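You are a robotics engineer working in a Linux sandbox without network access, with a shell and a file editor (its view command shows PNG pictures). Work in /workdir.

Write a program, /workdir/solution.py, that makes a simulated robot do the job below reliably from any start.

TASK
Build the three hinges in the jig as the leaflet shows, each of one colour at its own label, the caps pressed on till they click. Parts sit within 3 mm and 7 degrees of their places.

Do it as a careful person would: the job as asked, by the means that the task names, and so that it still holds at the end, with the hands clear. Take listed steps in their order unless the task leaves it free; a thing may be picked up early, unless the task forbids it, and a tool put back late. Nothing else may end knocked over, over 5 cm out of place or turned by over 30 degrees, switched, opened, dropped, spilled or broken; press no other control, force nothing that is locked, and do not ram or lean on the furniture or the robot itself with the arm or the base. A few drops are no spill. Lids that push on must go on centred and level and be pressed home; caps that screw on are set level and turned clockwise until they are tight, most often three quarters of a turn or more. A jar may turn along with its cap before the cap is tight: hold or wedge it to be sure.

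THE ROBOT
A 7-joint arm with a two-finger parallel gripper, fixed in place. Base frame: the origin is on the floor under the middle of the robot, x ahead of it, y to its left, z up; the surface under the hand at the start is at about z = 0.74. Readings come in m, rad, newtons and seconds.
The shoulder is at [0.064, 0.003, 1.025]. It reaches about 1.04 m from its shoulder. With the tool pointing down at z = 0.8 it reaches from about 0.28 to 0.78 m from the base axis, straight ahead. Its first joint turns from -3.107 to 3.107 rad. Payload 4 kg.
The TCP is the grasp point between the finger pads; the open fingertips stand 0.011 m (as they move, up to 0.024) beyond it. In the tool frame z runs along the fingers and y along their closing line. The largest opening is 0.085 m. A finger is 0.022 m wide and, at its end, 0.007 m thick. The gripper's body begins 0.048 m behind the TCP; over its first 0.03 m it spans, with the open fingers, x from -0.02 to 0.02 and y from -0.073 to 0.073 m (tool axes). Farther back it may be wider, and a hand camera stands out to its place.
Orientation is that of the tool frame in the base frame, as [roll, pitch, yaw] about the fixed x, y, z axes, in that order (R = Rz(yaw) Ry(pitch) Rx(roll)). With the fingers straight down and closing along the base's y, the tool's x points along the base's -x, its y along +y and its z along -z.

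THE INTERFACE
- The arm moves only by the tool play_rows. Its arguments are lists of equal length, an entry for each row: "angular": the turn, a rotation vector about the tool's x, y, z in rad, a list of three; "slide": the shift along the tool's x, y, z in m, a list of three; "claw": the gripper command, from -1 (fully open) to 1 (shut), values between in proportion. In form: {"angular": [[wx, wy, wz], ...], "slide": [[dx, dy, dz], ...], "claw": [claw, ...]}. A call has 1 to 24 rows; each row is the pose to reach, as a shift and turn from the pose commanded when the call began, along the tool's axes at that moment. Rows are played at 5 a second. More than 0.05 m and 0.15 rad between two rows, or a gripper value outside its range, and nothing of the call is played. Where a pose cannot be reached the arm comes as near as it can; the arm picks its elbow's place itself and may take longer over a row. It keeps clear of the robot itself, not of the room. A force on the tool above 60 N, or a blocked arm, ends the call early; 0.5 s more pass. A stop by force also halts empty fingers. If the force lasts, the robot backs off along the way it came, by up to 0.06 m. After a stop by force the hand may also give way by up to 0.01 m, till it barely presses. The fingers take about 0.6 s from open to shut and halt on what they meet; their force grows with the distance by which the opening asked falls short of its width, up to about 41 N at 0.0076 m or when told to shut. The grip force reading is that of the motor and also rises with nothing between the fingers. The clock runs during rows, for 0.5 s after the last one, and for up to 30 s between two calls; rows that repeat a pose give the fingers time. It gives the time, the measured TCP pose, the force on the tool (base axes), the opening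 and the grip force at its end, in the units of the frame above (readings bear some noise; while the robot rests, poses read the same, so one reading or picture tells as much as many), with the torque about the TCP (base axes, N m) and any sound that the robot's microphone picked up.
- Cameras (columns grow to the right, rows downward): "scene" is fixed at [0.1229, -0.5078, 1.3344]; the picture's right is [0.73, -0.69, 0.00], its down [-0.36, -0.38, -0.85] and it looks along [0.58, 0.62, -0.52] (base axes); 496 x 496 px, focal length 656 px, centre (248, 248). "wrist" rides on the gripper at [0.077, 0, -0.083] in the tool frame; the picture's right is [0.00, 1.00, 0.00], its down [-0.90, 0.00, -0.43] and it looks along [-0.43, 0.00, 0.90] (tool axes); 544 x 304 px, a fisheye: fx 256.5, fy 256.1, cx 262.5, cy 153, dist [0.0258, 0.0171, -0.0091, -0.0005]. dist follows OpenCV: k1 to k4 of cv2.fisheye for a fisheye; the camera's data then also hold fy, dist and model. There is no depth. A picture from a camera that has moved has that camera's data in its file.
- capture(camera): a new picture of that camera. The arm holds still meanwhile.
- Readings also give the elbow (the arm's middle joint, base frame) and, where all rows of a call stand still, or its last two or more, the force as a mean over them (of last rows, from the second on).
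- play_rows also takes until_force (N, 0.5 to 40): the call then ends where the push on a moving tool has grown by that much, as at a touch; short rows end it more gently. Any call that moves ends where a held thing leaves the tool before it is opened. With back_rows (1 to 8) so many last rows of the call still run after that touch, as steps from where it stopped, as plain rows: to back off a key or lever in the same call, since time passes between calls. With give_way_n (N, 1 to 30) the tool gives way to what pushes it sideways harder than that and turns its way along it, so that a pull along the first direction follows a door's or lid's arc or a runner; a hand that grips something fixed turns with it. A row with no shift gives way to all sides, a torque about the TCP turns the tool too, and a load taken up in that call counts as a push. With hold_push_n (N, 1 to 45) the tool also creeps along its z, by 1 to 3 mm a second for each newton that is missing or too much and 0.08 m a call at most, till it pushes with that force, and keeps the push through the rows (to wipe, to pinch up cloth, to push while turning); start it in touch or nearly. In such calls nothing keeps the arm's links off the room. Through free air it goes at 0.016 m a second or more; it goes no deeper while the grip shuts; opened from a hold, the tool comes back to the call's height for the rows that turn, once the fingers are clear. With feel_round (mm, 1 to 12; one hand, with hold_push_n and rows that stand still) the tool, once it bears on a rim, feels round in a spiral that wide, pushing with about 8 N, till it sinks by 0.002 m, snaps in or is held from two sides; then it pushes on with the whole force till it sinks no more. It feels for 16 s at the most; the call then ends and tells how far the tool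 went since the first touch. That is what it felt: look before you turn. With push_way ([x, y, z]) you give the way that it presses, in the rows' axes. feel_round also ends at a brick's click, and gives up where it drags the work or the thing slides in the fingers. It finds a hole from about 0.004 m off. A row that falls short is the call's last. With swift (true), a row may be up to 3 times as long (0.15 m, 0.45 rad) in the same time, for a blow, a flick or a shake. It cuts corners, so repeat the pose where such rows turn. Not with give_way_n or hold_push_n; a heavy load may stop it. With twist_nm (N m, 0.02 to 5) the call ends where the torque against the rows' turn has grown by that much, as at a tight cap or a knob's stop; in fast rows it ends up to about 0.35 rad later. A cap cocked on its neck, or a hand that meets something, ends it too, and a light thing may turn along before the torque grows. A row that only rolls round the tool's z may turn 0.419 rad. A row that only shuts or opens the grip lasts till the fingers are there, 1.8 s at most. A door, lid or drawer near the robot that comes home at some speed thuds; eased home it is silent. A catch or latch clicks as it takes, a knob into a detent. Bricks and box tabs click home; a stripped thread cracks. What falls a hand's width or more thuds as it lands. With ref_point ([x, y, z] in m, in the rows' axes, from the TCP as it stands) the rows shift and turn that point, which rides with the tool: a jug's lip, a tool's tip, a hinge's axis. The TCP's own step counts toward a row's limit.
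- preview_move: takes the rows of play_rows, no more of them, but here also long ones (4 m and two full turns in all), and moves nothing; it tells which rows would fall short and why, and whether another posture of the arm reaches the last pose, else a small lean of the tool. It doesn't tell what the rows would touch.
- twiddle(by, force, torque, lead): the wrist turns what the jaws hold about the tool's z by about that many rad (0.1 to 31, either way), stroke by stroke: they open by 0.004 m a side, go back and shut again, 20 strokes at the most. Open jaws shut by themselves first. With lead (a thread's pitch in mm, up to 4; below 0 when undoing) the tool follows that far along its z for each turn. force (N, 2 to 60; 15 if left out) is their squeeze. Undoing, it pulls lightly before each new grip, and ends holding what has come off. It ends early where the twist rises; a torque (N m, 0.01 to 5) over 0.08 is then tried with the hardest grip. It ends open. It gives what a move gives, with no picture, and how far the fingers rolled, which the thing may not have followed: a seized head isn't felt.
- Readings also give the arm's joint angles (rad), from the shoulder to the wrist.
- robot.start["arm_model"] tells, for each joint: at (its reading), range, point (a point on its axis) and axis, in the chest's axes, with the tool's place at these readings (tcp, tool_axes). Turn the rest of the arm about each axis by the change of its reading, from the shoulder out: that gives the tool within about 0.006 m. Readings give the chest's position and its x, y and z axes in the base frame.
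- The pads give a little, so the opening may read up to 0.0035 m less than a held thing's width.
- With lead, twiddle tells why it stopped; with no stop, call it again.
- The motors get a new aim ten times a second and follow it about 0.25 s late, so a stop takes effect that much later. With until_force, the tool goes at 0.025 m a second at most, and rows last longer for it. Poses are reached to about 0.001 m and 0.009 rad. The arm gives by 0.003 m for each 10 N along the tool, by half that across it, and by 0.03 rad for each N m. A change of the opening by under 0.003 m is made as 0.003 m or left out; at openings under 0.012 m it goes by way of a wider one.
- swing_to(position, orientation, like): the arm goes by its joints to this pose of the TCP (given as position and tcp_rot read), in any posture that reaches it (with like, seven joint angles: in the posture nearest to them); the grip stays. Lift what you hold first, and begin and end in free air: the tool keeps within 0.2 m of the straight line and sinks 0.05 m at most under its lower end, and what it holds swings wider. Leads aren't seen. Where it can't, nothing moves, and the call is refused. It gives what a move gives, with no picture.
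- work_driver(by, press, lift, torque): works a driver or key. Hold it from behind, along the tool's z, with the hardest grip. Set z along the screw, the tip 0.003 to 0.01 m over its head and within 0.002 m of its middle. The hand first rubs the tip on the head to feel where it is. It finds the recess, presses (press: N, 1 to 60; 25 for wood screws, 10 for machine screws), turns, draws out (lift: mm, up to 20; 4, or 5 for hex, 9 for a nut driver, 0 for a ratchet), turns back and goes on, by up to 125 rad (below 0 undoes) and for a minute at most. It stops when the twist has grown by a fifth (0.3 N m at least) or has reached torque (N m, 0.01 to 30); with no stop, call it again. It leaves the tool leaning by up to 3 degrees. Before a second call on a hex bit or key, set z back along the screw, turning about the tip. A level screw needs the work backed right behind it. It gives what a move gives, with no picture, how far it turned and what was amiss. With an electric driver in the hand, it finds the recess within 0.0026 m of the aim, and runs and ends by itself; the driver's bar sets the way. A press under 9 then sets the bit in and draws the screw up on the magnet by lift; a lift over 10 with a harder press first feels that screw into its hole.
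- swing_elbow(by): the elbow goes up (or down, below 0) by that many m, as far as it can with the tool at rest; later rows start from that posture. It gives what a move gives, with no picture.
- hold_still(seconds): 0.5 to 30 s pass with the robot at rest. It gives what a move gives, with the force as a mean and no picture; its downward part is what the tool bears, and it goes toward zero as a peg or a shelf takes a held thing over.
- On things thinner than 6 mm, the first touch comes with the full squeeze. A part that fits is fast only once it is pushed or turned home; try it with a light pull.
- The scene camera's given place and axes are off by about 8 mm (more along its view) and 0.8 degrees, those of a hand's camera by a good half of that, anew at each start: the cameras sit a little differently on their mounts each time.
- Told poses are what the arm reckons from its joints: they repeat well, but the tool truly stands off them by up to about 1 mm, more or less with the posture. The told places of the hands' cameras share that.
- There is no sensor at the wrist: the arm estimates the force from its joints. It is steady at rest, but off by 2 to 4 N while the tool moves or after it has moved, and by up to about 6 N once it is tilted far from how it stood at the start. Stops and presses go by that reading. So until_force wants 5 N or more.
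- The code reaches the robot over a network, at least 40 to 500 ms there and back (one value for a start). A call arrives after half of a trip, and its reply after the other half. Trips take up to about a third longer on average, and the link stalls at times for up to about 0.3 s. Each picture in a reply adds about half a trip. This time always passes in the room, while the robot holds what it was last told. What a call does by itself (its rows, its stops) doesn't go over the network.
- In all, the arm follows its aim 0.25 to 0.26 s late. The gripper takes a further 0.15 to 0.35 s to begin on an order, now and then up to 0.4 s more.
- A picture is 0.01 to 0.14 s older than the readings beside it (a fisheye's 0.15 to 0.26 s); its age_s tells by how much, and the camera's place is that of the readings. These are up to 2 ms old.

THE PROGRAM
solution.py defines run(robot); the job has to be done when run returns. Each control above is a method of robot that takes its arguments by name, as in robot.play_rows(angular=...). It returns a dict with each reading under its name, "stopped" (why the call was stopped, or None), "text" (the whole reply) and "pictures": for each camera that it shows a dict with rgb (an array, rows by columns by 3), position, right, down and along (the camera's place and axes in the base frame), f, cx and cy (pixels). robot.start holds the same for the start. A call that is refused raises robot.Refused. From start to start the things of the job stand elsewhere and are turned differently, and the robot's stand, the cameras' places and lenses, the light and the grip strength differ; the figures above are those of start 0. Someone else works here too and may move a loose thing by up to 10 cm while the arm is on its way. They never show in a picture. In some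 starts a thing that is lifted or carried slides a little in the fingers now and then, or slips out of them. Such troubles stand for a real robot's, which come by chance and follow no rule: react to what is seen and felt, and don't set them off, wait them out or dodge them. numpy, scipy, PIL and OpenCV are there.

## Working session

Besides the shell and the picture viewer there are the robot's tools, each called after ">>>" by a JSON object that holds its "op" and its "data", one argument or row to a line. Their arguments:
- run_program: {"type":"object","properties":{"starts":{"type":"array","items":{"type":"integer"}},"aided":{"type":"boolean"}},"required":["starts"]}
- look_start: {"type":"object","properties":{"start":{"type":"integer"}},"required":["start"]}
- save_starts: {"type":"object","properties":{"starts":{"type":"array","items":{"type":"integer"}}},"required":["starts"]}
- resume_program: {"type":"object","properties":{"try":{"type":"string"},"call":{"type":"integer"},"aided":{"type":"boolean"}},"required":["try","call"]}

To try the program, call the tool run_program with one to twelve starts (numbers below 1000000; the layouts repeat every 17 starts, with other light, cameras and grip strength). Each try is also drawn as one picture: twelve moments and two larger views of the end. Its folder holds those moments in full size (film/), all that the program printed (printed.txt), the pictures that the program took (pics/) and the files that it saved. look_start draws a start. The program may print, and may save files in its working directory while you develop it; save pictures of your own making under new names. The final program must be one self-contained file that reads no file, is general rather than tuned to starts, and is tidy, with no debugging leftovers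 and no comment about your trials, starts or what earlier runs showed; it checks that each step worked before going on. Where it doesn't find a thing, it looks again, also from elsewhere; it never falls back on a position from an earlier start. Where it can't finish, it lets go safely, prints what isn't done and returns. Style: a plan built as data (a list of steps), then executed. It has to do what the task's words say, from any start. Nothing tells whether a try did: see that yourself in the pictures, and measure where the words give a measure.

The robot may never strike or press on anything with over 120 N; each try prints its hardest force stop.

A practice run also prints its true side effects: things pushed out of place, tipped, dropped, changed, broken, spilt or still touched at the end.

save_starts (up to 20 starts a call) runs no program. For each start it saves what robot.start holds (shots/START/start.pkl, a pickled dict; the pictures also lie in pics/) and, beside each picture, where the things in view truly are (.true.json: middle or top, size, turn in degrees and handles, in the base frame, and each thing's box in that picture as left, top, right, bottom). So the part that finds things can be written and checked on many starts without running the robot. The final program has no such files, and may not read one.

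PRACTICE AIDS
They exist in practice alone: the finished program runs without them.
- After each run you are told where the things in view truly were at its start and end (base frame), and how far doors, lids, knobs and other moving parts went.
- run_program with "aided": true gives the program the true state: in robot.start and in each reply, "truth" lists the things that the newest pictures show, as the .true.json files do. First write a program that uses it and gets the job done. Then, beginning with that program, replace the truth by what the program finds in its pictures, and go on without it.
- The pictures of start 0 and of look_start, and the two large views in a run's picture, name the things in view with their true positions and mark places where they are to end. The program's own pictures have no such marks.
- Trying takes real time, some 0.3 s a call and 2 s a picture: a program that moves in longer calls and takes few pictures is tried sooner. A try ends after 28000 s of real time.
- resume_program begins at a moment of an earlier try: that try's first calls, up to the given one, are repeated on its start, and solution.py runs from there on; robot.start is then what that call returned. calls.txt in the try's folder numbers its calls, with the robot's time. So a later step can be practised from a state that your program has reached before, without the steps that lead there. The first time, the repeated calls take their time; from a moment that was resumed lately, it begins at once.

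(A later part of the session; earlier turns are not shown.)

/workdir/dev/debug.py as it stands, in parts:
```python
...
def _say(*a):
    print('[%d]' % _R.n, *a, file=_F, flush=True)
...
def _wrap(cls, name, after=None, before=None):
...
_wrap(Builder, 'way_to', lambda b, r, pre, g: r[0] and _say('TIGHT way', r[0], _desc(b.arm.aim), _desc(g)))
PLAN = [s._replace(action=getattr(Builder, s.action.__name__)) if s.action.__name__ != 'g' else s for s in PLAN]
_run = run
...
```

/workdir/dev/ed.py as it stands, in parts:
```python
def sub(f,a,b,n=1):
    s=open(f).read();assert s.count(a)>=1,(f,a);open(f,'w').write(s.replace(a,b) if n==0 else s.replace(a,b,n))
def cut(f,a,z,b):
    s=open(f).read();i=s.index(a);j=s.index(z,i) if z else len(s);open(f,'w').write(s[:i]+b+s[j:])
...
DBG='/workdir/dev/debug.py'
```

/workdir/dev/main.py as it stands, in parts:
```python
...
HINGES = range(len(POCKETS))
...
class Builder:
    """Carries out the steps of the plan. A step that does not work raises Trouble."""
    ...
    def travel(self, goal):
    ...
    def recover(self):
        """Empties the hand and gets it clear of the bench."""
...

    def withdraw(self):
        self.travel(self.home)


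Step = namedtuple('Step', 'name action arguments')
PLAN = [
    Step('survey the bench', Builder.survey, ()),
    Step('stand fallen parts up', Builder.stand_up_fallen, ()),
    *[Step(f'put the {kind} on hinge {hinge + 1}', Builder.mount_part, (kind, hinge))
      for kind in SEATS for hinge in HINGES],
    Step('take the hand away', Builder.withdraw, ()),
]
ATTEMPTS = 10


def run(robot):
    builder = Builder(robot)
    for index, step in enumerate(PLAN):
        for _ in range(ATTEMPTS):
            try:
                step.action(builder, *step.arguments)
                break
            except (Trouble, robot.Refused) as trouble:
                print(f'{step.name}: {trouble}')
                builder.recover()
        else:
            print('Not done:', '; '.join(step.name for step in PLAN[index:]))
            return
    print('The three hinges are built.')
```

```bash
cd /workdir && cat src/f_planner.py && cat dev/ed.py
```

```text
# ---------------------------------------------------------------- planning

GAPE = 14.0         # how much wider than a part the fingers open
MARGIN = 4.0        # what the body of the hand keeps from things
SET_DOWN_COST = 3.0

# A pinch closes along the y axis of its frame, which is given in the part's frame.
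Pinch = namedtuple('Pinch', 'frame width cost')
# A grip is the tool's pose in the part's frame.
Grasp = namedtuple('Grasp', 'grip width cost')
Move = namedtuple('Move', 'cost grasp start place', defaults=(None, None, None))


def leaf_pinches(tip, height, slope):
    """Across the knuckle; from end to end; and lengthwise, for a leaf that stands or lies on either face."""
    middle, length, lengthwise = (tip - KNUCKLE) / 2, tip + KNUCKLE, turn('z', PI / 2)
    return ([Pinch(shift(z=27) @ turn('z', skew), 2 * KNUCKLE, abs(skew)) for skew in (0, -0.24, 0.24, -0.48, 0.48)]
            + [Pinch(shift(5, 0, LEAF_HEIGHT / 2) @ turn('x', PI / 2), LEAF_HEIGHT, 0.5),
               Pinch(shift(middle, 0, height) @ lengthwise, length, 1.0)]
            + [Pinch(turn('z', face * slope) @ shift(middle, -face * 4.8, height) @ lengthwise, length, 1.5)
               for face in (-1, 1)])


PINCHES = {
    'square leaf': leaf_pinches(44.8, 27, 0.147),
    'round leaf': leaf_pinches(39.7, 18, 0.169),
    'pin': [Pinch(shift(z=38), 7.8, 0), Pinch(shift(z=45), 7.8, 0.2), Pinch(shift(z=26.5), 7.8, 1),
            Pinch(shift(z=26.5) @ turn('x', PI / 2), 53, 2)],
    'washer': [Pinch(shift(z=3.5), 17.6, 0)],
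    'cap': [Pinch(shift(z=13.8), 17.5, 0)],
}


@functools.cache
def hand_boxes(opening, margin):
    """The hand as arrays of low and high corners, all corners, and the margin that each box keeps."""
    boxes = fingers(opening) + HAND_BODY
    margins = np.array([0, 0] + [margin - 2.5] * 4 + [margin] * len(HAND_BODY))
    return (np.array([box.low for box in boxes]), np.array([box.high for box in boxes]),
            np.vstack([box.corners() for box in boxes]), margins)


def hand_gaps(points, opening, margin):
    """How far points, in the tool's frame, stay outside the hand and its margins."""
    lows, highs, _, margins = hand_boxes(round(opening, 1), margin)
    excess = np.maximum(lows - points[:, None], points[:, None] - highs)
    return (norm(np.maximum(excess, 0), axis=2) + np.minimum(excess.max(2), 0) - margins).min(1)


@functools.cache
def grasps_of(kind):
    """Every pinch from every side, with the part deep in the pads or near a corner of them."""
    return [Grasp(pinch.frame @ turn('y', angle) @ turn('z', flip) @ shift(aside, 0, depth - fingertip(pinch.width)),
                  pinch.width, pinch.cost + 2.5 / depth + 2 / (11 - abs(aside)))
            for pinch, angle, flip, depth, aside in itertools.product(
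                PINCHES[kind], np.linspace(0, 2 * PI, 44, endpoint=False), (0, PI), (2.5, 4.5, 7, 10), (0, -4, 4, -8, 8))]


class Space:
    """The room that the hand has on the bench, leaving out the part that it handles."""

    def __init__(self, bench, handled=None, margin=MARGIN):
        self.bench, self.margin = bench, margin
        clouds = [(moved(slab.pose, slab.shape.bounds.edges(None, 4)[:, :3]), 0.5) for slab in bench.slabs]
        clouds += [(thing.points(), 0.7 if thing.placed else 2.5) for thing in bench.parts if thing is not handled]
        clouds += [(holder.points(), 0.7) for holder in bench.holders]
        if handled and handled.holder:
            clouds.append((handled.bare_holder().points(), 0.7))
        clutter = bench.clutter
        for part in bench.parts:
            clutter = clutter[norm((clutter - part.middle)[:, :2], axis=1) > part.shape.radius + 25]
        patch = lattice(np.arange(-36, 37, 12), np.arange(-36, 37, 12), [10])
        clutter = np.vstack([clutter] + [bench.ground(hint) + patch for hint in bench.hints])
        clouds += [(bench.leaflet.points(), 8.0), (clutter + CLUTTER_HEIGHT * UP, 8.0), (clutter + 15 * UP, 8.0)]
        self.points = np.vstack([points for points, _ in clouds])
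        self.halos = np.concatenate([np.full(len(points), halo) for points, halo in clouds])

    def crowding(self, tool, opening):
        """0 where the hand is well clear, up to 1 where it only just fits, and infinite where it does not."""
        _, _, corners, margins = hand_boxes(round(opening, 1), self.margin)
        corners = moved(tool, corners)
        if (corners[:, 2] - np.repeat(margins, 8) < self.bench.floor(corners) - 0.4).any():
            return math.inf
        points = moved(inv(tool), self.points)
        near = (abs(points[:, 0] - 18) < 98) & (abs(points[:, 1]) < 93) & (points[:, 2] < 45)
        gaps = hand_gaps(points[near], opening, self.margin) - self.halos[near]
        if gaps.min(initial=1) < 0:
            return math.inf
        return 1 - gaps[self.halos[near] > 1].min(initial=10) / 10

    def lets_pass(self, tool, opening, load=None):
        """Whether the hand, with some play, and the thing that it carries are clear of everything."""
        if load:
            points = load.points()
            near = norm(self.points - load.middle, axis=1) < load.shape.radius + 20
            if (points[:, 2] < self.bench.floor(points) + 8).any() or (load.distance(self.points[near]) < 8).any():
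                return False
        return self.crowding(tool, opening) < 0.7 and self.crowding(shift(z=-10) @ tool, opening) < math.inf

    def free_spots(self, near, count):
        """Level spots with much room around them, at an easy reach."""
        length, width, _ = self.bench.board.shape.bounds.high
        spots = moved(self.bench.board.pose, lattice(np.arange(-length, length, 20), np.arange(-width - 70, width, 20), [0]))
        spots[:, 2] = self.bench.floor(spots)
        tree = KDTree(self.points[:, :2])
        room, tall_room = tree.query(spots[:, :2])[0], KDTree(self.points[self.halos > 0.6, :2]).query(spots[:, :2])[0]
        costs = (abs(norm(spots[:, :2], axis=1) - 520) + 0.1 * norm(spots - near, axis=1) - np.minimum(tall_room, 150)
                 + 1e3 * (room < 45) + 1e3 * (spots[:, 2] > self.bench.floors[1]))
        chosen = []
        for spot in spots[costs.argsort()]:
            if all(norm(spot - other) > 90 for other in chosen):
                chosen.append(spot)
        return [shift(*spot) for spot in chosen[:count]]


class Station:
    """The ways to hold a part at one of some places, worked out as they are asked for."""

    def __init__(self, planner, places, care=1.0):
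        self.planner, self.places, self.known = planner, places, {}
        upward = np.einsum('pi,gij->gpj', [place.pose[2] for place in places], planner.grips)
        pitch, roll = np.arccos(np.clip(-upward[..., 2], -1, 1)), abs(upward[..., 1])
        self.bounds = np.where((pitch < 1.1) & (roll < 0.35), care * pitch ** 2 + 20 * roll ** 2, math.inf)

    def best(self, index):
        """The least cost of a grasp here, and the place for it."""
        if index not in self.known:
            self.known[index] = self.work_out(self.planner.grasps[index], self.bounds[index])
        return self.known[index]

    def work_out(self, grasp, bounds):
        arm, space = self.planner.arm, self.planner.space
        options = [(bound + arm.strain(place.pose @ grasp.grip), place)
                   for bound, place in zip(bounds, self.places) if bound < math.inf]
        best = math.inf, None
        for cost, place in sorted(options, key=lambda option: option[0]):
            tool, wide = place.pose @ grasp.grip, grasp.width + GAPE
            for lift, opening in ((0, grasp.width), (0, wide), (HOVER / 2, wide), (HOVER, wide)):
                if cost < best[0]:
                    cost += space.crowding(shift(z=lift) @ tool, opening) / 2
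            if cost < best[0] and arm.joints(shift(z=HOVER) @ tool) is not None:
                best = cost, place
        return best


class Planner:
    """Finds the next move of a part: to its seat, or else to where it can be gripped anew."""

    def __init__(self, arm, bench, part, margin):
        self.arm, self.bench, self.part, self.space = arm, bench, part, Space(bench, part, margin)
        self.grasps = grasps_of(part.kind)
        self.grips = np.array([grasp.grip for grasp in self.grasps])
        self.costs = np.array([grasp.cost for grasp in self.grasps])

    def alike(self, place):
        """The places that are the same to the part: a turned part may face any way."""
        return [place._replace(pose=where) for where in yaws(place.pose, 1 if self.part.kind in LEAVES else 24)]

    def fits_in_hand(self, grasp):
        return hand_gaps(moved(inv(grasp.grip), self.part.own_shape.skin), grasp.width + 0.8, 2.5).min() > 0

    def link(self, start, end, limit=math.inf):
        """The cheapest move from one station to another."""
        leaving, arriving = self.costs + start.bounds.min(1), end.bounds.min(1)
        best = Move(limit)
        for index in (leaving + arriving).argsort():
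            if leaving[index] + arriving[index] >= best.cost:
                break
            cost, source = start.best(index)
            cost += self.costs[index]
            if cost + arriving[index] < best.cost:
                extra, place = end.best(index)
                if cost + extra < best.cost and self.fits_in_hand(self.grasps[index]):
                    best = Move(cost + extra, self.grasps[index], source.pose, place)
        return best

    def set_downs(self):
        """Where the part can be stood up, and where it can be laid down."""
        kind = self.part.kind
        spots = [where for spot in self.space.free_spots(self.part.middle, 2) for where in yaws(spot, 12)]
        stands = [Place(spot) for spot in spots]
        if kind in ('pin', 'cap'):
            stands = [Place(holder.pose, holder.shape.bounds.high[2], holder)
                      for holder in self.bench.holders if holder.kind == kind + ' holder']
        lying = [Thing(kind, spot @ rest.pose) for rest in RESTS for spot in spots
                 if rest.kind == kind and rest.pose[2, 2] < 0.5]
        return [stands, [Place(where) for thing in lying for where in (thing.pose, end_over_end(thing))]]

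    def next_move(self, seat):
        """A part that stands heads for its seat; a fallen one is stood up first."""
        poses = [self.part.pose] + [end_over_end(self.part)] * (self.part.kind == 'pin' and not self.part.holder)
        start = Station(self, [place for where in poses for place in self.alike(Place(where))])
        stands = is_upright(self.part)
        goals, *detours = filter(None, [[seat] if stands else [], *self.set_downs()])
        onward = Station(self, [other for place in goals for other in self.alike(place)], care=4 if stands else 1)
        best = self.link(start, onward)
        for count, places in enumerate(detours, 1):
            toll = count * SET_DOWN_COST
            if best.cost < toll + 1:
                break
            for place in places:
                halt = Station(self, self.alike(place))
                first = self.link(start, halt, best.cost - toll)
                second = self.link(halt, onward, best.cost - toll - first.cost) if first.grasp else first
                if second.grasp:
                    best = first._replace(cost=first.cost + second.cost + toll)
            onward = Station(self, [other for place in places for other in self.alike(place)])
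        return best


def plan_move(arm, bench, part, seat=None):
    for margin in (MARGIN, MARGIN / 2, 0):
        move = Planner(arm, bench, part, margin).next_move(seat)
        if move.grasp:
            break
    return move
def sub(f,a,b,n=1):
    s=open(f).read();assert s.count(a)>=1,(f,a);open(f,'w').write(s.replace(a,b) if n==0 else s.replace(a,b,n))
def cut(f,a,z,b):
    s=open(f).read();i=s.index(a);j=s.index(z,i) if z else len(s);open(f,'w').write(s[:i]+b+s[j:])
A,C,D,E_,F,G=['/workdir/src/%s.py'%n for n in ('a_geometry','c_arm','d_vision','e_bench','f_planner','g_job')]
DBG='/workdir/dev/debug.py'
```

```bash
cd /workdir && cat dev/lg.py && dev/py - <<'E'
from ed import *
cut(G,"    def withdraw(self):",None,'''    def withdraw(self):
        if self.bench.jig:
            self.travel(self.home)


Step = namedtuple('Step', 'name action arguments')
WITHDRAWAL = Step('take the hand away', Builder.withdraw, ())
PLAN = [
    Step('survey the bench', Builder.survey, ()),
    Step('stand fallen parts up', Builder.stand_up_fallen, ()),
    *[Step(f'put the {kind} on hinge {hinge + 1}', Builder.mount_part, (kind, hinge))
      for kind in SEATS for hinge in HINGES],
    WITHDRAWAL,
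]
ATTEMPTS = 10
NUMERICAL_ERRORS = (ArithmeticError, IndexError, ValueError, cv2.error)     # a poor picture can cause these


def attempt(builder, step):
    """Tries a step till it works, and tells whether it did."""
    for _ in range(ATTEMPTS):
        try:
            step.action(builder, *step.arguments)
            return True
        except (Trouble, builder.robot.Refused, *NUMERICAL_ERRORS) as trouble:
            print(f'{step.name}: {trouble}')
            builder.recover()
    return False


def run(robot):
    builder = Builder(robot)
    for index, step in enumerate(PLAN):
        if not attempt(builder, step):
            attempt(builder, WITHDRAWAL)
            print('Not done:', '; '.join(step.name for step in PLAN[index:] if step is not WITHDRAWAL))
            return
    print('The three hinges are built.')
''')
sub(DBG,"PLAN = [s._replace","""import sys as _sys
_wrap(Builder, 'recover', None, lambda b: isinstance(_sys.exc_info()[1], NUMERICAL_ERRORS) and _say('NUMERICAL', _tb.format_exc()))
PLAN = [s._replace""")
E
bash dev/build.sh dev/debug.py && dev/py -c "import main" && head -30 src/a_geometry.py
```

```text
from util import *
def LOG(run): return pickle.load(open(glob.glob('/workdir/runs/'+run+'*')[0]+'/log.pkl','rb'))
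def view(o): return View(o['picture'],o['mount'] if o['mount'] is not None else np.eye(4),o['opening'],1.5)
def steps(L,a,b):
    for o in L:
        if 'reply' in o and a<=o['n']<=b and 'position' in o['reply']:
            r=o['reply'];print(o['n'],o['call'][:4],(np.array(r['position'])*1e3).round(1),np.round(r['force'],1),np.round(np.array(r['tcp_rot'])*1e3),'w%.1f'%(r['gripper_width']*1e3),[l[:60] for l in r['text'].split('\n') if 'heard' in l or 'stopped' in l] or '')
def restore(st):
    b=Bench();bp,lo,hi=st['board'];b.board=Thing('board',bp,shape=Shape([Box(*zip(lo,hi))],spacing=20));b.jig=Thing('jig',st['jig']);b.leaflet=Thing('leaflet',st['leaflet'])
    def T(d):
        t=Thing(d['kind'],d['pose'],d['holder']);t.paint,t.hinge,t.placed=d['paint'],d['hinge'],d['placed'];return t
    b.parts=[T(d) for d in st['parts']];b.holders=[T(d) for d in st['holders']];b.swatches=st['labels'];b.grey=st.get('grey',np.array([100.,103,107]));b.clutter=st['clutter'];return b
def mute(v,b): v.mute(b.backdrop);return v
_BD={}
def backdrop(b,L,M):
    if id(L) not in _BD:
        n0=[o for o in L if o.get('tag')=='state'][0]['n']
        _BD.clear();_BD[id(L)]=Backdrop(b.jig,[View(p['picture'],M,85) for p in L if p.get('tag')=='look' and p['n']<=n0])
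    b.backdrop=_BD[id(L)]
def grey_of(L):
    c=np.vstack([o['picture']['rgb'][::8,::8].reshape(-1,3) for o in L if o.get('tag')=='look'][:10])+1.;bl=c[:,2]/c[:,0];return np.median(c[bl<np.percentile(bl,30)],0)
def cases(run):
    "close examinations: bench, place, views, truths"
    _BD.clear();L=LOG(run);looks=[o for o in L if o.get('tag')=='look']
    for o in L:
        if o.get('tag')=='recognise':
            mine=[p for p in looks if p['n']<=o['n']][-o['views']:];ns={p['n'] for p in mine}
            T={(t['name'],tuple(t['centre'])):t for p in L if 'reply' in p and p['n'] in ns for t in (p['reply'].get('truth') or []) if 'centre' in t}
            b=restore(o['state'])
            if 'grey' not in o['state']: b.grey=grey_of(L)
            backdrop(b,L,o['state']['mount'])
            yield o['n'],b,o['place'],[mute(view(p),b) for p in mine],list(T.values())
def near(T,kind,p):
    ts=[t for t in T if kind.split()[0] in t['name']]
    return min(ts,key=lambda t:norm(np.array(t['centre'])*1e3-p)) if ts else None
def searches(run):
    _BD.clear();L=LOG(run);looks=[o for o in L if o.get('tag')=='look'];n0=[o for o in L if o.get('tag')=='state'][0]['n']
    for o in L:
        if o.get('tag')=='search' and o['sweep']==0:
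            new=[p for p in looks if o['since']<p['n']<=o['n']];old=[p for p in looks if p['n']<=n0][-5-len(new):-5];M=o['state']['mount'];ns={p['n'] for p in new}
            T={(t['name'],tuple(t['centre'])):t for p in L if 'reply' in p and p['n'] in ns for t in (p['reply'].get('truth') or []) if 'centre' in t}
            b=restore(o['state']);backdrop(b,L,M)
            yield o['n'],b,[mute(view(p),b) for p in new],[View(p['picture'],M,85,1.5) for p in old],list(T.values())
"""Builds three hinges in their jig, in the order of the leaflet.

The parts are found by fitting edge models to pictures of the wrist camera.
Lengths are in millimetres and angles in radians; a pose is a 4 x 4 matrix, in
the base frame unless it is said otherwise.
"""
import contextlib
import copy
import functools
import itertools
import math
from collections import namedtuple

import cv2
import numpy as np
from numpy.linalg import inv, norm
from scipy import ndimage
from scipy.spatial import KDTree
from scipy.spatial.transform import Rotation

PI = math.pi
UP = np.array([0.0, 0.0, 1.0])


class Trouble(Exception):
    """An action did not work; the step may be tried again."""


# ---------------------------------------------------------------- poses
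```

>>> {"op": "run_program", "data": {
  "starts": [100,101,109,106,140,149,152,160],
  "aided": true
}}

```text
start 100: the program ran to its end; ended at 1216 s after 666 calls; force stops 0; side effects: none; picture: runs/020_start100/film.png
truly, at the start (base frame, m): hinge jig middle [0.64, 0.08, 0.761], turned -90.0 degrees; square hinge leaf middle [0.605, 0.372, 0.768], turned -31.0 degrees; hinge pin middle [0.54, 0.24, 0.776], turned -90.0 degrees; bearing washer middle [0.54, 0.108, 0.761], turned -90.0 degrees; round hinge leaf middle [0.687, -0.232, 0.768], turned -171.0 degrees; square hinge leaf middle [0.438, 0.291, 0.746], turned 89.0 degrees; hinge pin middle [0.54, 0.198, 0.776], turned -90.0 degrees; bearing washer middle [0.54, 0.06, 0.761], turned -90.0 degrees; round hinge leaf middle [0.583, -0.162, 0.768], turned 115.0 degrees; square hinge leaf middle [0.724, 0.307, 0.768], turned -118.0 degrees; hinge pin middle [0.54, 0.156, 0.776], turned -90.0 degrees; bearing washer middle [0.54, 0.012, 0.761], turned -90.0 degrees; round hinge leaf middle [0.479, -0.247, 0.768], turned 152.0 degrees; hinge cap middle [0.54, -0.079, 0.762], turned -90.0 degrees; hinge cap middle [0.54, -0.122, 0.762], turned -90.0 degrees; hinge cap middle [0.54, -0.036, 0.762], turned -90.0 degrees
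truly, at the end (base frame, m): hinge jig middle [0.64, 0.08, 0.761], turned -90.0 degrees; square hinge leaf middle [0.646, 0.167, 0.778], turned -91.0 degrees; round hinge leaf middle [0.647, 0.2, 0.819], turned 89.0 degrees; square hinge leaf middle [0.646, 0.067, 0.778], turned -90.0 degrees; round hinge leaf middle [0.646, 0.101, 0.819], turned 90.0 degrees; square hinge leaf middle [0.646, -0.033, 0.778], turned -91.0 degrees; round hinge leaf middle [0.647, 0.0, 0.819], turned 89.0 degrees; hinge cap middle [0.646, 0.185, 0.842], turned -14.0 degrees; hinge cap middle [0.647, 0.085, 0.842], turned -59.0 degrees; hinge cap middle [0.647, -0.015, 0.842], turned -90.0 degrees; hinge kit board middle [0.61, 0.08, 0.753], turned -90.0 degrees; hinge leaflet middle [0.868, 0.082, 0.873], turned -92.0 degrees
put the square leaf on hinge 2: the square leaf is not where it should be
put the round leaf on hinge 1: the round leaf slipped out of the hand
The three hinges are built.

start 101: the program ran to its end; ended at 1119 s after 585 calls; force stops 0; side effects: none; picture: runs/020_start101/film.png
truly, at the start (base frame, m): hinge jig middle [0.668, 0.006, 0.761], turned -70.0 degrees; square hinge leaf middle [0.576, 0.259, 0.768], turned 109.0 degrees; hinge pin middle [0.54, 0.19, 0.776], turned -90.0 degrees; bearing washer middle [0.54, 0.058, 0.761], turned -90.0 degrees; round hinge leaf middle [0.692, -0.23, 0.768], turned 82.0 degrees; square hinge leaf middle [0.466, 0.26, 0.752], turned 19.0 degrees; hinge pin middle [0.54, 0.148, 0.776], turned -90.0 degrees; bearing washer middle [0.54, 0.01, 0.761], turned -90.0 degrees; round hinge leaf middle [0.661, -0.332, 0.768], turned 165.0 degrees; square hinge leaf middle [0.691, 0.277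, 0.768], turned -11.0 degrees; hinge pin middle [0.54, 0.106, 0.776], turned -90.0 degrees; bearing washer middle [0.54, -0.038, 0.761], turned -90.0 degrees; round hinge leaf middle [0.501, -0.267, 0.768], turned 113.0 degrees; hinge cap middle [0.54, -0.129, 0.762], turned -90.0 degrees; hinge cap middle [0.563, -0.207, 0.759], turned 19.0 degrees; hinge cap middle [0.54, -0.086, 0.762], turned -90.0 degrees
truly, at the end (base frame, m): hinge jig middle [0.668, 0.006, 0.761], turned -70.0 degrees; square hinge leaf middle [0.644, 0.09, 0.778], turned -70.0 degrees; bearing washer middle [0.672, 0.013, 0.798], turned -84.0 degrees; round hinge leaf middle [0.633, 0.121, 0.819], turned 110.0 degrees; square hinge leaf middle [0.678, -0.004, 0.778], turned -71.0 degrees; bearing washer middle [0.707, -0.082, 0.798], turned -100.0 degrees; round hinge leaf middle [0.668, 0.028, 0.819], turned 109.0 degrees; square hinge leaf middle [0.713, -0.098, 0.778], turned -70.0 degrees; round hinge leaf middle [0.702, -0.067, 0.819], turned 110.0 degrees; hinge cap middle [0.638, 0.107, 0.842], turned -25.0 degrees; hinge cap middle [0.673, 0.013, 0.842], turned -92.0 degrees; hinge cap middle [0.707, -0.081, 0.842], turned -84.0 degrees; hinge kit board middle [0.61, 0.03, 0.753], turned -90.0 degrees; hinge leaflet middle [0.878, 0.037, 0.873], turned -89.0 degrees
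put the square leaf on hinge 2: the square leaf is not where it should be
The three hinges are built.

start 109: the program ran to its end; ended at 1463 s after 730 calls; force stops 0; side effects: none; picture: runs/020_start109/film.png
truly, at the start (base frame, m): hinge jig middle [0.69, 0.03, 0.761], turned -90.0 degrees; square hinge leaf middle [0.656, 0.311, 0.768], turned 169.0 degrees; hinge pin middle [0.59, 0.19, 0.776], turned -90.0 degrees; bearing washer middle [0.59, 0.058, 0.761], turned -90.0 degrees; round hinge leaf middle [0.79, -0.243, 0.768], turned 35.0 degrees; square hinge leaf middle [0.499, 0.258, 0.746], turned -90.0 degrees; hinge pin middle [0.59, 0.148, 0.776], turned -90.0 degrees; bearing washer middle [0.59, 0.01, 0.761], turned -90.0 degrees; round hinge leaf middle [0.646, -0.314, 0.768], turned 172.0 degrees; square hinge leaf middle [0.79, 0.27, 0.768], turned 0.0 degrees; hinge pin middle [0.59, 0.106, 0.776], turned -90.0 degrees; bearing washer middle [0.59, -0.038, 0.761], turned -90.0 degrees; round hinge leaf middle [0.556, -0.306, 0.768], turned -86.0 degrees; hinge cap middle [0.59, -0.129, 0.762], turned -90.0 degrees; hinge cap middle [0.585, -0.212, 0.759], turned -178.0 degrees; hinge cap middle [0.59, -0.086, 0.762], turned -90.0 degrees
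truly, at the end (base frame, m): hinge jig middle [0.69, 0.03, 0.761], turned -90.0 degrees; square hinge leaf middle [0.696, 0.117, 0.778], turned -90.0 degrees; bearing washer middle [0.697, 0.135, 0.798], turned -75.0 degrees; round hinge leaf middle [0.697, 0.151, 0.819], turned 89.0 degrees; square hinge leaf middle [0.696, 0.017, 0.778], turned -90.0 degrees; bearing washer middle [0.697, -0.065, 0.798], turned -112.0 degrees; round hinge leaf middle [0.697, 0.051, 0.819], turned 89.0 degrees; square hinge leaf middle [0.696, -0.083, 0.778], turned -91.0 degrees; bearing washer middle [0.696, 0.035, 0.798], turned -44.0 degrees; round hinge leaf middle [0.697, -0.049, 0.819], turned 90.0 degrees; hinge cap middle [0.697, 0.135, 0.842], turned -15.0 degrees; hinge cap middle [0.697, 0.035, 0.842], turned 113.0 degrees; hinge cap middle [0.697, -0.065, 0.842], turned -69.0 degrees; hinge kit board middle [0.66, 0.03, 0.753], turned -90.0 degrees
put the square leaf on hinge 2: the square leaf is not where it should be
put the cap on hinge 2: the cap slipped out of the hand
The three hinges are built.

start 106: the program ran to its end; ended at 1259 s after 660 calls; force stops 0; side effects: none; picture: runs/020_start106/film.png
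truly, at the start (base frame, m): hinge jig middle [0.369, -0.621, 0.761], turned -120.0 degrees; square hinge leaf middle [0.541, -0.356, 0.768], turned 164.0 degrees; hinge pin middle [0.446, -0.389, 0.776], turned -135.0 degrees; bearing washer middle [0.352, -0.482, 0.761], turned -135.0 degrees; round hinge leaf middle [0.305, -0.859, 0.746], turned -128.0 degrees; square hinge leaf middle [0.476, -0.31, 0.768], turned -3.0 degrees; hinge pin middle [0.416, -0.419, 0.776], turned -135.0 degrees; bearing washer middle [0.318, -0.516, 0.761], turned -135.0 degrees; round hinge leaf middle [0.14, -0.784, 0.768], turned -135.0 degrees; square hinge leaf middle [0.634, -0.377, 0.768], turned 133.0 degrees; hinge pin middle [0.386, -0.448, 0.776], turned -135.0 degrees; bearing washer middle [0.284, -0.55, 0.761], turned -135.0 degrees; round hinge leaf middle [0.098, -0.662, 0.768], turned 71.0 degrees; hinge cap middle [0.22, -0.614, 0.762], turned -135.0 degrees; hinge cap middle [0.179, -0.697, 0.759], turned -130.0 degrees; hinge cap middle [0.25, -0.584, 0.762], turned -135.0 degrees
truly, at the end (base frame, m): hinge jig middle [0.369, -0.621, 0.761], turned -120.0 degrees; square hinge leaf middle [0.418, -0.549, 0.778], turned -120.0 degrees; bearing washer middle [0.327, -0.706, 0.798], turned -109.0 degrees; round hinge leaf middle [0.435, -0.52, 0.819], turned 60.0 degrees; square hinge leaf middle [0.368, -0.635, 0.778], turned -121.0 degrees; bearing washer middle [0.377, -0.62, 0.798], turned -134.0 degrees; round hinge leaf middle [0.385, -0.607, 0.819], turned 60.0 degrees; square hinge leaf middle [0.318, -0.722, 0.778], turned -120.0 degrees; bearing washer middle [0.427, -0.534, 0.798], turned -103.0 degrees; round hinge leaf middle [0.335, -0.693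, 0.819], turned 60.0 degrees; hinge cap middle [0.427, -0.534, 0.842], turned -90.0 degrees; hinge cap middle [0.377, -0.62, 0.842], turned -142.0 degrees; hinge cap middle [0.327, -0.707, 0.842], turned -180.0 degrees; hinge kit board middle [0.382, -0.552, 0.753], turned -135.0 degrees
The three hinges are built.

start 140: the program ran to its end; ended at 1488 s after 713 calls; force stops 0; side effects: none; picture: runs/020_start140/film.png
truly, at the start (base frame, m): hinge jig middle [0.369, -0.621, 0.761], turned -120.0 degrees; square hinge leaf middle [0.541, -0.356, 0.768], turned 164.0 degrees; hinge pin middle [0.446, -0.389, 0.776], turned -135.0 degrees; bearing washer middle [0.352, -0.482, 0.761], turned -135.0 degrees; round hinge leaf middle [0.305, -0.859, 0.746], turned -128.0 degrees; square hinge leaf middle [0.476, -0.31, 0.768], turned -3.0 degrees; hinge pin middle [0.416, -0.419, 0.776], turned -135.0 degrees; bearing washer middle [0.318, -0.516, 0.761], turned -135.0 degrees; round hinge leaf middle [0.14, -0.784, 0.768], turned -135.0 degrees; square hinge leaf middle [0.634, -0.377, 0.768], turned 133.0 degrees; hinge pin middle [0.386, -0.448, 0.776], turned -135.0 degrees; bearing washer middle [0.284, -0.55, 0.761], turned -135.0 degrees; round hinge leaf middle [0.098, -0.662, 0.768], turned 71.0 degrees; hinge cap middle [0.22, -0.614, 0.762], turned -135.0 degrees; hinge cap middle [0.179, -0.697, 0.759], turned -130.0 degrees; hinge cap middle [0.25, -0.584, 0.762], turned -135.0 degrees
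truly, at the end (base frame, m): hinge jig middle [0.369, -0.621, 0.761], turned -120.0 degrees; square hinge leaf middle [0.418, -0.549, 0.778], turned -121.0 degrees; bearing washer middle [0.327, -0.707, 0.798], turned -111.0 degrees; round hinge leaf middle [0.435, -0.521, 0.819], turned 60.0 degrees; square hinge leaf middle [0.368, -0.635, 0.778], turned -120.0 degrees; bearing washer middle [0.377, -0.62, 0.798], turned -133.0 degrees; round hinge leaf middle [0.385, -0.607, 0.819], turned 59.0 degrees; square hinge leaf middle [0.318, -0.722, 0.778], turned -121.0 degrees; bearing washer middle [0.427, -0.534, 0.798], turned -102.0 degrees; round hinge leaf middle [0.336, -0.694, 0.819], turned 57.0 degrees; hinge cap middle [0.427, -0.534, 0.842], turned -90.0 degrees; hinge cap middle [0.377, -0.62, 0.842], turned -142.0 degrees; hinge cap middle [0.327, -0.706, 0.842], turned 180.0 degrees; hinge kit board middle [0.382, -0.552, 0.753], turned -135.0 degrees
The three hinges are built.

start 149: the program ran to its end; ended at 850 s after 491 calls; force stops 0; side effects: none; picture: runs/020_start149/film.png
truly, at the start (base frame, m): hinge jig middle [0.69, -0.07, 0.761], turned -90.0 degrees; square hinge leaf middle [0.673, 0.205, 0.768], turned -28.0 degrees; hinge pin middle [0.59, 0.09, 0.776], turned -90.0 degrees; bearing washer middle [0.59, -0.042, 0.761], turned -90.0 degrees; round hinge leaf middle [0.785, -0.365, 0.768], turned 72.0 degrees; square hinge leaf middle [0.508, 0.159, 0.765], turned -178.0 degrees; hinge pin middle [0.59, 0.048, 0.776], turned -90.0 degrees; bearing washer middle [0.59, -0.09, 0.761], turned -90.0 degrees; round hinge leaf middle [0.708, -0.412, 0.768], turned 21.0 degrees; square hinge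 leaf middle [0.764, 0.221, 0.768], turned 130.0 degrees; hinge pin middle [0.59, 0.006, 0.776], turned -90.0 degrees; bearing washer middle [0.59, -0.138, 0.761], turned -90.0 degrees; round hinge leaf middle [0.563, -0.406, 0.768], turned -112.0 degrees; hinge cap middle [0.59, -0.229, 0.762], turned -90.0 degrees; hinge cap middle [0.59, -0.272, 0.762], turned -90.0 degrees; hinge cap middle [0.59, -0.186, 0.762], turned -90.0 degrees
truly, at the end (base frame, m): hinge jig middle [0.69, -0.07, 0.761], turned -90.0 degrees; square hinge leaf middle [0.696, 0.017, 0.778], turned -90.0 degrees; bearing washer middle [0.696, -0.165, 0.798], turned -105.0 degrees; round hinge leaf middle [0.696, 0.05, 0.819], turned 90.0 degrees; square hinge leaf middle [0.696, -0.083, 0.778], turned -90.0 degrees; bearing washer middle [0.696, -0.065, 0.798], turned -72.0 degrees; round hinge leaf middle [0.697, -0.049, 0.819], turned 90.0 degrees; square hinge leaf middle [0.696, -0.183, 0.778], turned -90.0 degrees; bearing washer middle [0.697, 0.035, 0.798], turned -43.0 degrees; round hinge leaf middle [0.696, -0.149, 0.819], turned 90.0 degrees; hinge cap middle [0.696, 0.035, 0.842], turned -29.0 degrees; hinge cap middle [0.697, -0.064, 0.842], turned -65.0 degrees; hinge cap middle [0.696, -0.164, 0.842], turned -89.0 degrees; hinge kit board middle [0.66, -0.07, 0.753], turned -90.0 degrees
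The three hinges are built.

start 152: the program ran to its end; ended at 1253 s after 673 calls; force stops 0; side effects: none; picture: runs/020_start152/film.png
truly, at the start (base frame, m): hinge jig middle [0.668, 0.006, 0.761], turned -70.0 degrees; square hinge leaf middle [0.576, 0.259, 0.768], turned 109.0 degrees; hinge pin middle [0.54, 0.19, 0.776], turned -90.0 degrees; bearing washer middle [0.54, 0.058, 0.761], turned -90.0 degrees; round hinge leaf middle [0.692, -0.23, 0.768], turned 82.0 degrees; square hinge leaf middle [0.466, 0.26, 0.752], turned 19.0 degrees; hinge pin middle [0.54, 0.148, 0.776], turned -90.0 degrees; bearing washer middle [0.54, 0.01, 0.761], turned -90.0 degrees; round hinge leaf middle [0.661, -0.332, 0.768], turned 165.0 degrees; square hinge leaf middle [0.691, 0.277, 0.768], turned -11.0 degrees; hinge pin middle [0.54, 0.106, 0.776], turned -90.0 degrees; bearing washer middle [0.54, -0.038, 0.761], turned -90.0 degrees; round hinge leaf middle [0.501, -0.267, 0.768], turned 113.0 degrees; hinge cap middle [0.54, -0.129, 0.762], turned -90.0 degrees; hinge cap middle [0.563, -0.207, 0.759], turned 19.0 degrees; hinge cap middle [0.54, -0.086, 0.762], turned -90.0 degrees
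truly, at the end (base frame, m): hinge jig middle [0.668, 0.006, 0.761], turned -70.0 degrees; square hinge leaf middle [0.644, 0.09, 0.778], turned -71.0 degrees; bearing washer middle [0.707, -0.081, 0.798], turned -100.0 degrees; round hinge leaf middle [0.633, 0.121, 0.819], turned 111.0 degrees; square hinge leaf middle [0.678, -0.004, 0.778], turned -70.0 degrees; bearing washer middle [0.672, 0.013, 0.798], turned -84.0 degrees; round hinge leaf middle [0.667, 0.027, 0.819], turned 111.0 degrees; square hinge leaf middle [0.713, -0.098, 0.778], turned -70.0 degrees; bearing washer middle [0.638, 0.107, 0.798], turned -35.0 degrees; round hinge leaf middle [0.702, -0.067, 0.819], turned 111.0 degrees; hinge cap middle [0.638, 0.106, 0.842], turned -23.0 degrees; hinge cap middle [0.673, 0.013, 0.842], turned -94.0 degrees; hinge cap middle [0.707, -0.081, 0.842], turned -84.0 degrees; hinge kit board middle [0.61, 0.03, 0.753], turned -90.0 degrees; hinge leaflet middle [0.878, 0.037, 0.873], turned -89.0 degrees
put the square leaf on hinge 2: the square leaf is not where it should be
The three hinges are built.

start 160: the program ran to its end; ended at 537 s after 228 calls; force stops 0; side effects: none; picture: runs/020_start160/film.png
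truly, at the start (base frame, m): hinge jig middle [0.69, 0.03, 0.761], turned -90.0 degrees; square hinge leaf middle [0.656, 0.311, 0.768], turned 169.0 degrees; hinge pin middle [0.59, 0.19, 0.776], turned -90.0 degrees; bearing washer middle [0.59, 0.058, 0.761], turned -90.0 degrees; round hinge leaf middle [0.79, -0.243, 0.768], turned 35.0 degrees; square hinge leaf middle [0.499, 0.258, 0.746], turned -90.0 degrees; hinge pin middle [0.59, 0.148, 0.776], turned -90.0 degrees; bearing washer middle [0.59, 0.01, 0.761], turned -90.0 degrees; round hinge leaf middle [0.646, -0.314, 0.768], turned 172.0 degrees; square hinge leaf middle [0.79, 0.27, 0.768], turned 0.0 degrees; hinge pin middle [0.59, 0.106, 0.776], turned -90.0 degrees; bearing washer middle [0.59, -0.038, 0.761], turned -90.0 degrees; round hinge leaf middle [0.556, -0.306, 0.768], turned -86.0 degrees; hinge cap middle [0.59, -0.129, 0.762], turned -90.0 degrees; hinge cap middle [0.585, -0.212, 0.759], turned -178.0 degrees; hinge cap middle [0.59, -0.086, 0.762], turned -90.0 degrees
truly, at the end (base frame, m): hinge jig middle [0.69, 0.03, 0.761], turned -90.0 degrees; square hinge leaf middle [0.656, 0.311, 0.768], turned 169.0 degrees; hinge pin middle [0.59, 0.19, 0.776], turned -90.0 degrees; bearing washer middle [0.59, 0.058, 0.761], turned -90.0 degrees; round hinge leaf middle [0.79, -0.243, 0.768], turned 35.0 degrees; square hinge leaf middle [0.483, -0.003, 0.758], turned -104.0 degrees; hinge pin middle [0.59, 0.148, 0.776], turned -90.0 degrees; bearing washer middle [0.59, 0.01, 0.761], turned -90.0 degrees; round hinge leaf middle [0.646, -0.314, 0.768], turned 172.0 degrees; square hinge leaf middle [0.79, 0.27, 0.768], turned 0.0 degrees; hinge pin middle [0.59, 0.106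, 0.776], turned -90.0 degrees; bearing washer middle [0.59, -0.038, 0.761], turned -90.0 degrees; round hinge leaf middle [0.556, -0.306, 0.768], turned -86.0 degrees; hinge cap middle [0.59, -0.129, 0.762], turned -90.0 degrees; hinge cap middle [0.59, -0.172, 0.762], turned -111.0 degrees; hinge cap middle [0.59, -0.086, 0.762], turned -90.0 degrees
left for later: the square leaf slipped out of the hand
put the square leaf on hinge 1: setting an array element with a sequence. The requested array has an inhomogeneous shape after 1 dimensions. The detected shape was (5,) + inhomogeneous part.
CRASH d(hint) + patch for hint in bench.hints])
                                     ~~~~~~~~~~~~^^^^^^
  File "solution.py", line 1000, in ground
    return point * (1, 1, 0) + self.floor(point[None]) * UP
           ~~~~~~^~~~~~~~~~~
TypeError: can't multiply sequence by non-int of type 'numpy.float64'
```

```bash
cd /workdir && tail -80 runs/020_start160/trace.txt | cut -c1-220
```

```text
[100] picked w 53.7 grip change [-0.18  0.   -0.78 -0.    0.    0.  ]
[106] in hand foot [-0.22 -0.09 -1.08] turn [ 5.83 -7.88 -5.  ] e0.64 off [ 0.6 -1.4  0.7] tilt 90/89
[106] host shift [0. 0. 0.] goal [431.99 296.35 762.58]
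[111] lowered: foot off [0.15 0.15 0.14] force [-0.4 -1.2  6.7] w 53.7
[131] recognise [432. 287. 753.] 17s ['square leaf e0.75 off [ 0.4 -0.7  1.1] tilt 90/90']
[131] plan c3.7 g1.3 w18 r627 p45 h83 -> r606 p-49 h-135 cap holder
[137] locate [0. 0. 0.] e0.72 off [ 0.4 -1.3  0.8] tilt 94/94
[143] picked w 17.5 grip change [0.19 0.   0.19 0.   0.   0.  ]
[149] in hand foot [-0.5  -0.01  0.02] turn [ 0.16  2.05 -2.99] e0.57 off [ 0.1 -1.5  1. ] tilt 0/0
[149] host shift [-0.43 -0.47  0.  ] goal [ 575.62 -186.99  775.91]
[154] lowered: foot off [ 0.22 -0.04  1.05] force [-0.6 -2.2  4.5] w 17.3
[156] plan c4.9 g3.2 w54 r527 p-41 h90 -> r511 p49 h-142 None
[163] locate [-0.07  0.61  0.  ] e0.87 off [0.4 0.  1.1] tilt 90/90
[168]     touch [432.5 302.9 760.1]
[170] floor felt -1.0 at off [-0.95 -0.28 -0.17]
[172] picked w 53.7 grip change [-0.2  -0.   -0.26  0.   -0.   -0.  ]
[174]     ['heard: thud', 'stopped in row 13: the held thing left the tool; the commanded pose is now the measured on'] [511.5 129.3 866.7]
[175] TROUBLE in lower_into the square leaf slipped out of the hand
[175] TROUBLE in carry the square leaf slipped out of the hand
[193] recognise [506. 114. 753.] 18s []
[193] ===== square leaf 0
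[225] NUMERICAL Traceback (most recent call last):
  File "solution.py", line 1942, in attempt
    step.action(builder, *step.arguments)
    ~~~~~~~~~~~^^^^^^^^^^^^^^^^^^^^^^^^^^
  File "solution.py", line 1981, in g
    try: r = f(self, *a, **k)
             ~^^^^^^^^^^^^^^^
  File "solution.py", line 1896, in mount_part
    part = self.find(kind, hinge)
  File "solution.py", line 1726, in find
    self.search(sweep)
    ~~~~~~~~~~~^^^^^^^
  File "solution.py", line 1984, in g
    if after: after(self, r, pre, *a)
              ~~~~~^^^^^^^^^^^^^^^^^^
  File "solution.py", line 2011, in _a_search
    _say('search', SWEEPS.index(sweep), 'known', len(b.bench.parts), 'hints', np.round(b.bench.hints).astype(int).tolist())
                                                                              ~~~~~~~~^^^^^^^^^^^^^^^
    return _wrapfunc(a, 'round', decimals=decimals, out=out)
    return _wrapit(obj, method, *args, **kwds)
    conv = _array_converter(obj)
ValueError: setting an array element with a sequence. The requested array has an inhomogeneous shape after 1 dimensions. The detected shape was (5,) + inhomogeneous part.

[227] ===== square leaf 0
[228] Traceback (most recent call last):
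  File "solution.py", line 2059, in run
    try: _run(_R)
         ~~~~^^^^
  File "solution.py", line 1953, in run
    if not attempt(builder, step):
           ~~~~~~~^^^^^^^^^^^^^^^
  File "solution.py", line 1942, in attempt
    step.action(builder, *step.arguments)
    ~~~~~~~~~~~^^^^^^^^^^^^^^^^^^^^^^^^^^
  File "solution.py", line 1981, in g
    try: r = f(self, *a, **k)
             ~^^^^^^^^^^^^^^^
  File "solution.py", line 1896, in mount_part
    part = self.find(kind, hinge)
  File "solution.py", line 1727, in find
    self.follow_hints()
    ~~~~~~~~~~~~~~~~~^^
  File "solution.py", line 1700, in follow_hints
    views = self.look_at(place, 175, [(0, STRAIGHT_DOWN), (-1.2, -0.15), (0.6, -0.15), (2.5, -0.1)])
  File "solution.py", line 1634, in look_at
    views, space = [], Space(self.bench)
                       ~~~~~^^^^^^^^^^^^
  File "solution.py", line 1404, in __init__
    clutter = np.vstack([clutter] + [bench.ground(hint) + patch for hint in bench.hints])
                                     ~~~~~~~~~~~~^^^^^^
  File "solution.py", line 1000, in ground
    return point * (1, 1, 0) + self.floor(point[None]) * UP
           ~~~~~~^~~~~~~~~~~
TypeError: can't multiply sequence by non-int of type 'numpy.float64'

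[228] real time 851.7063086032867
```

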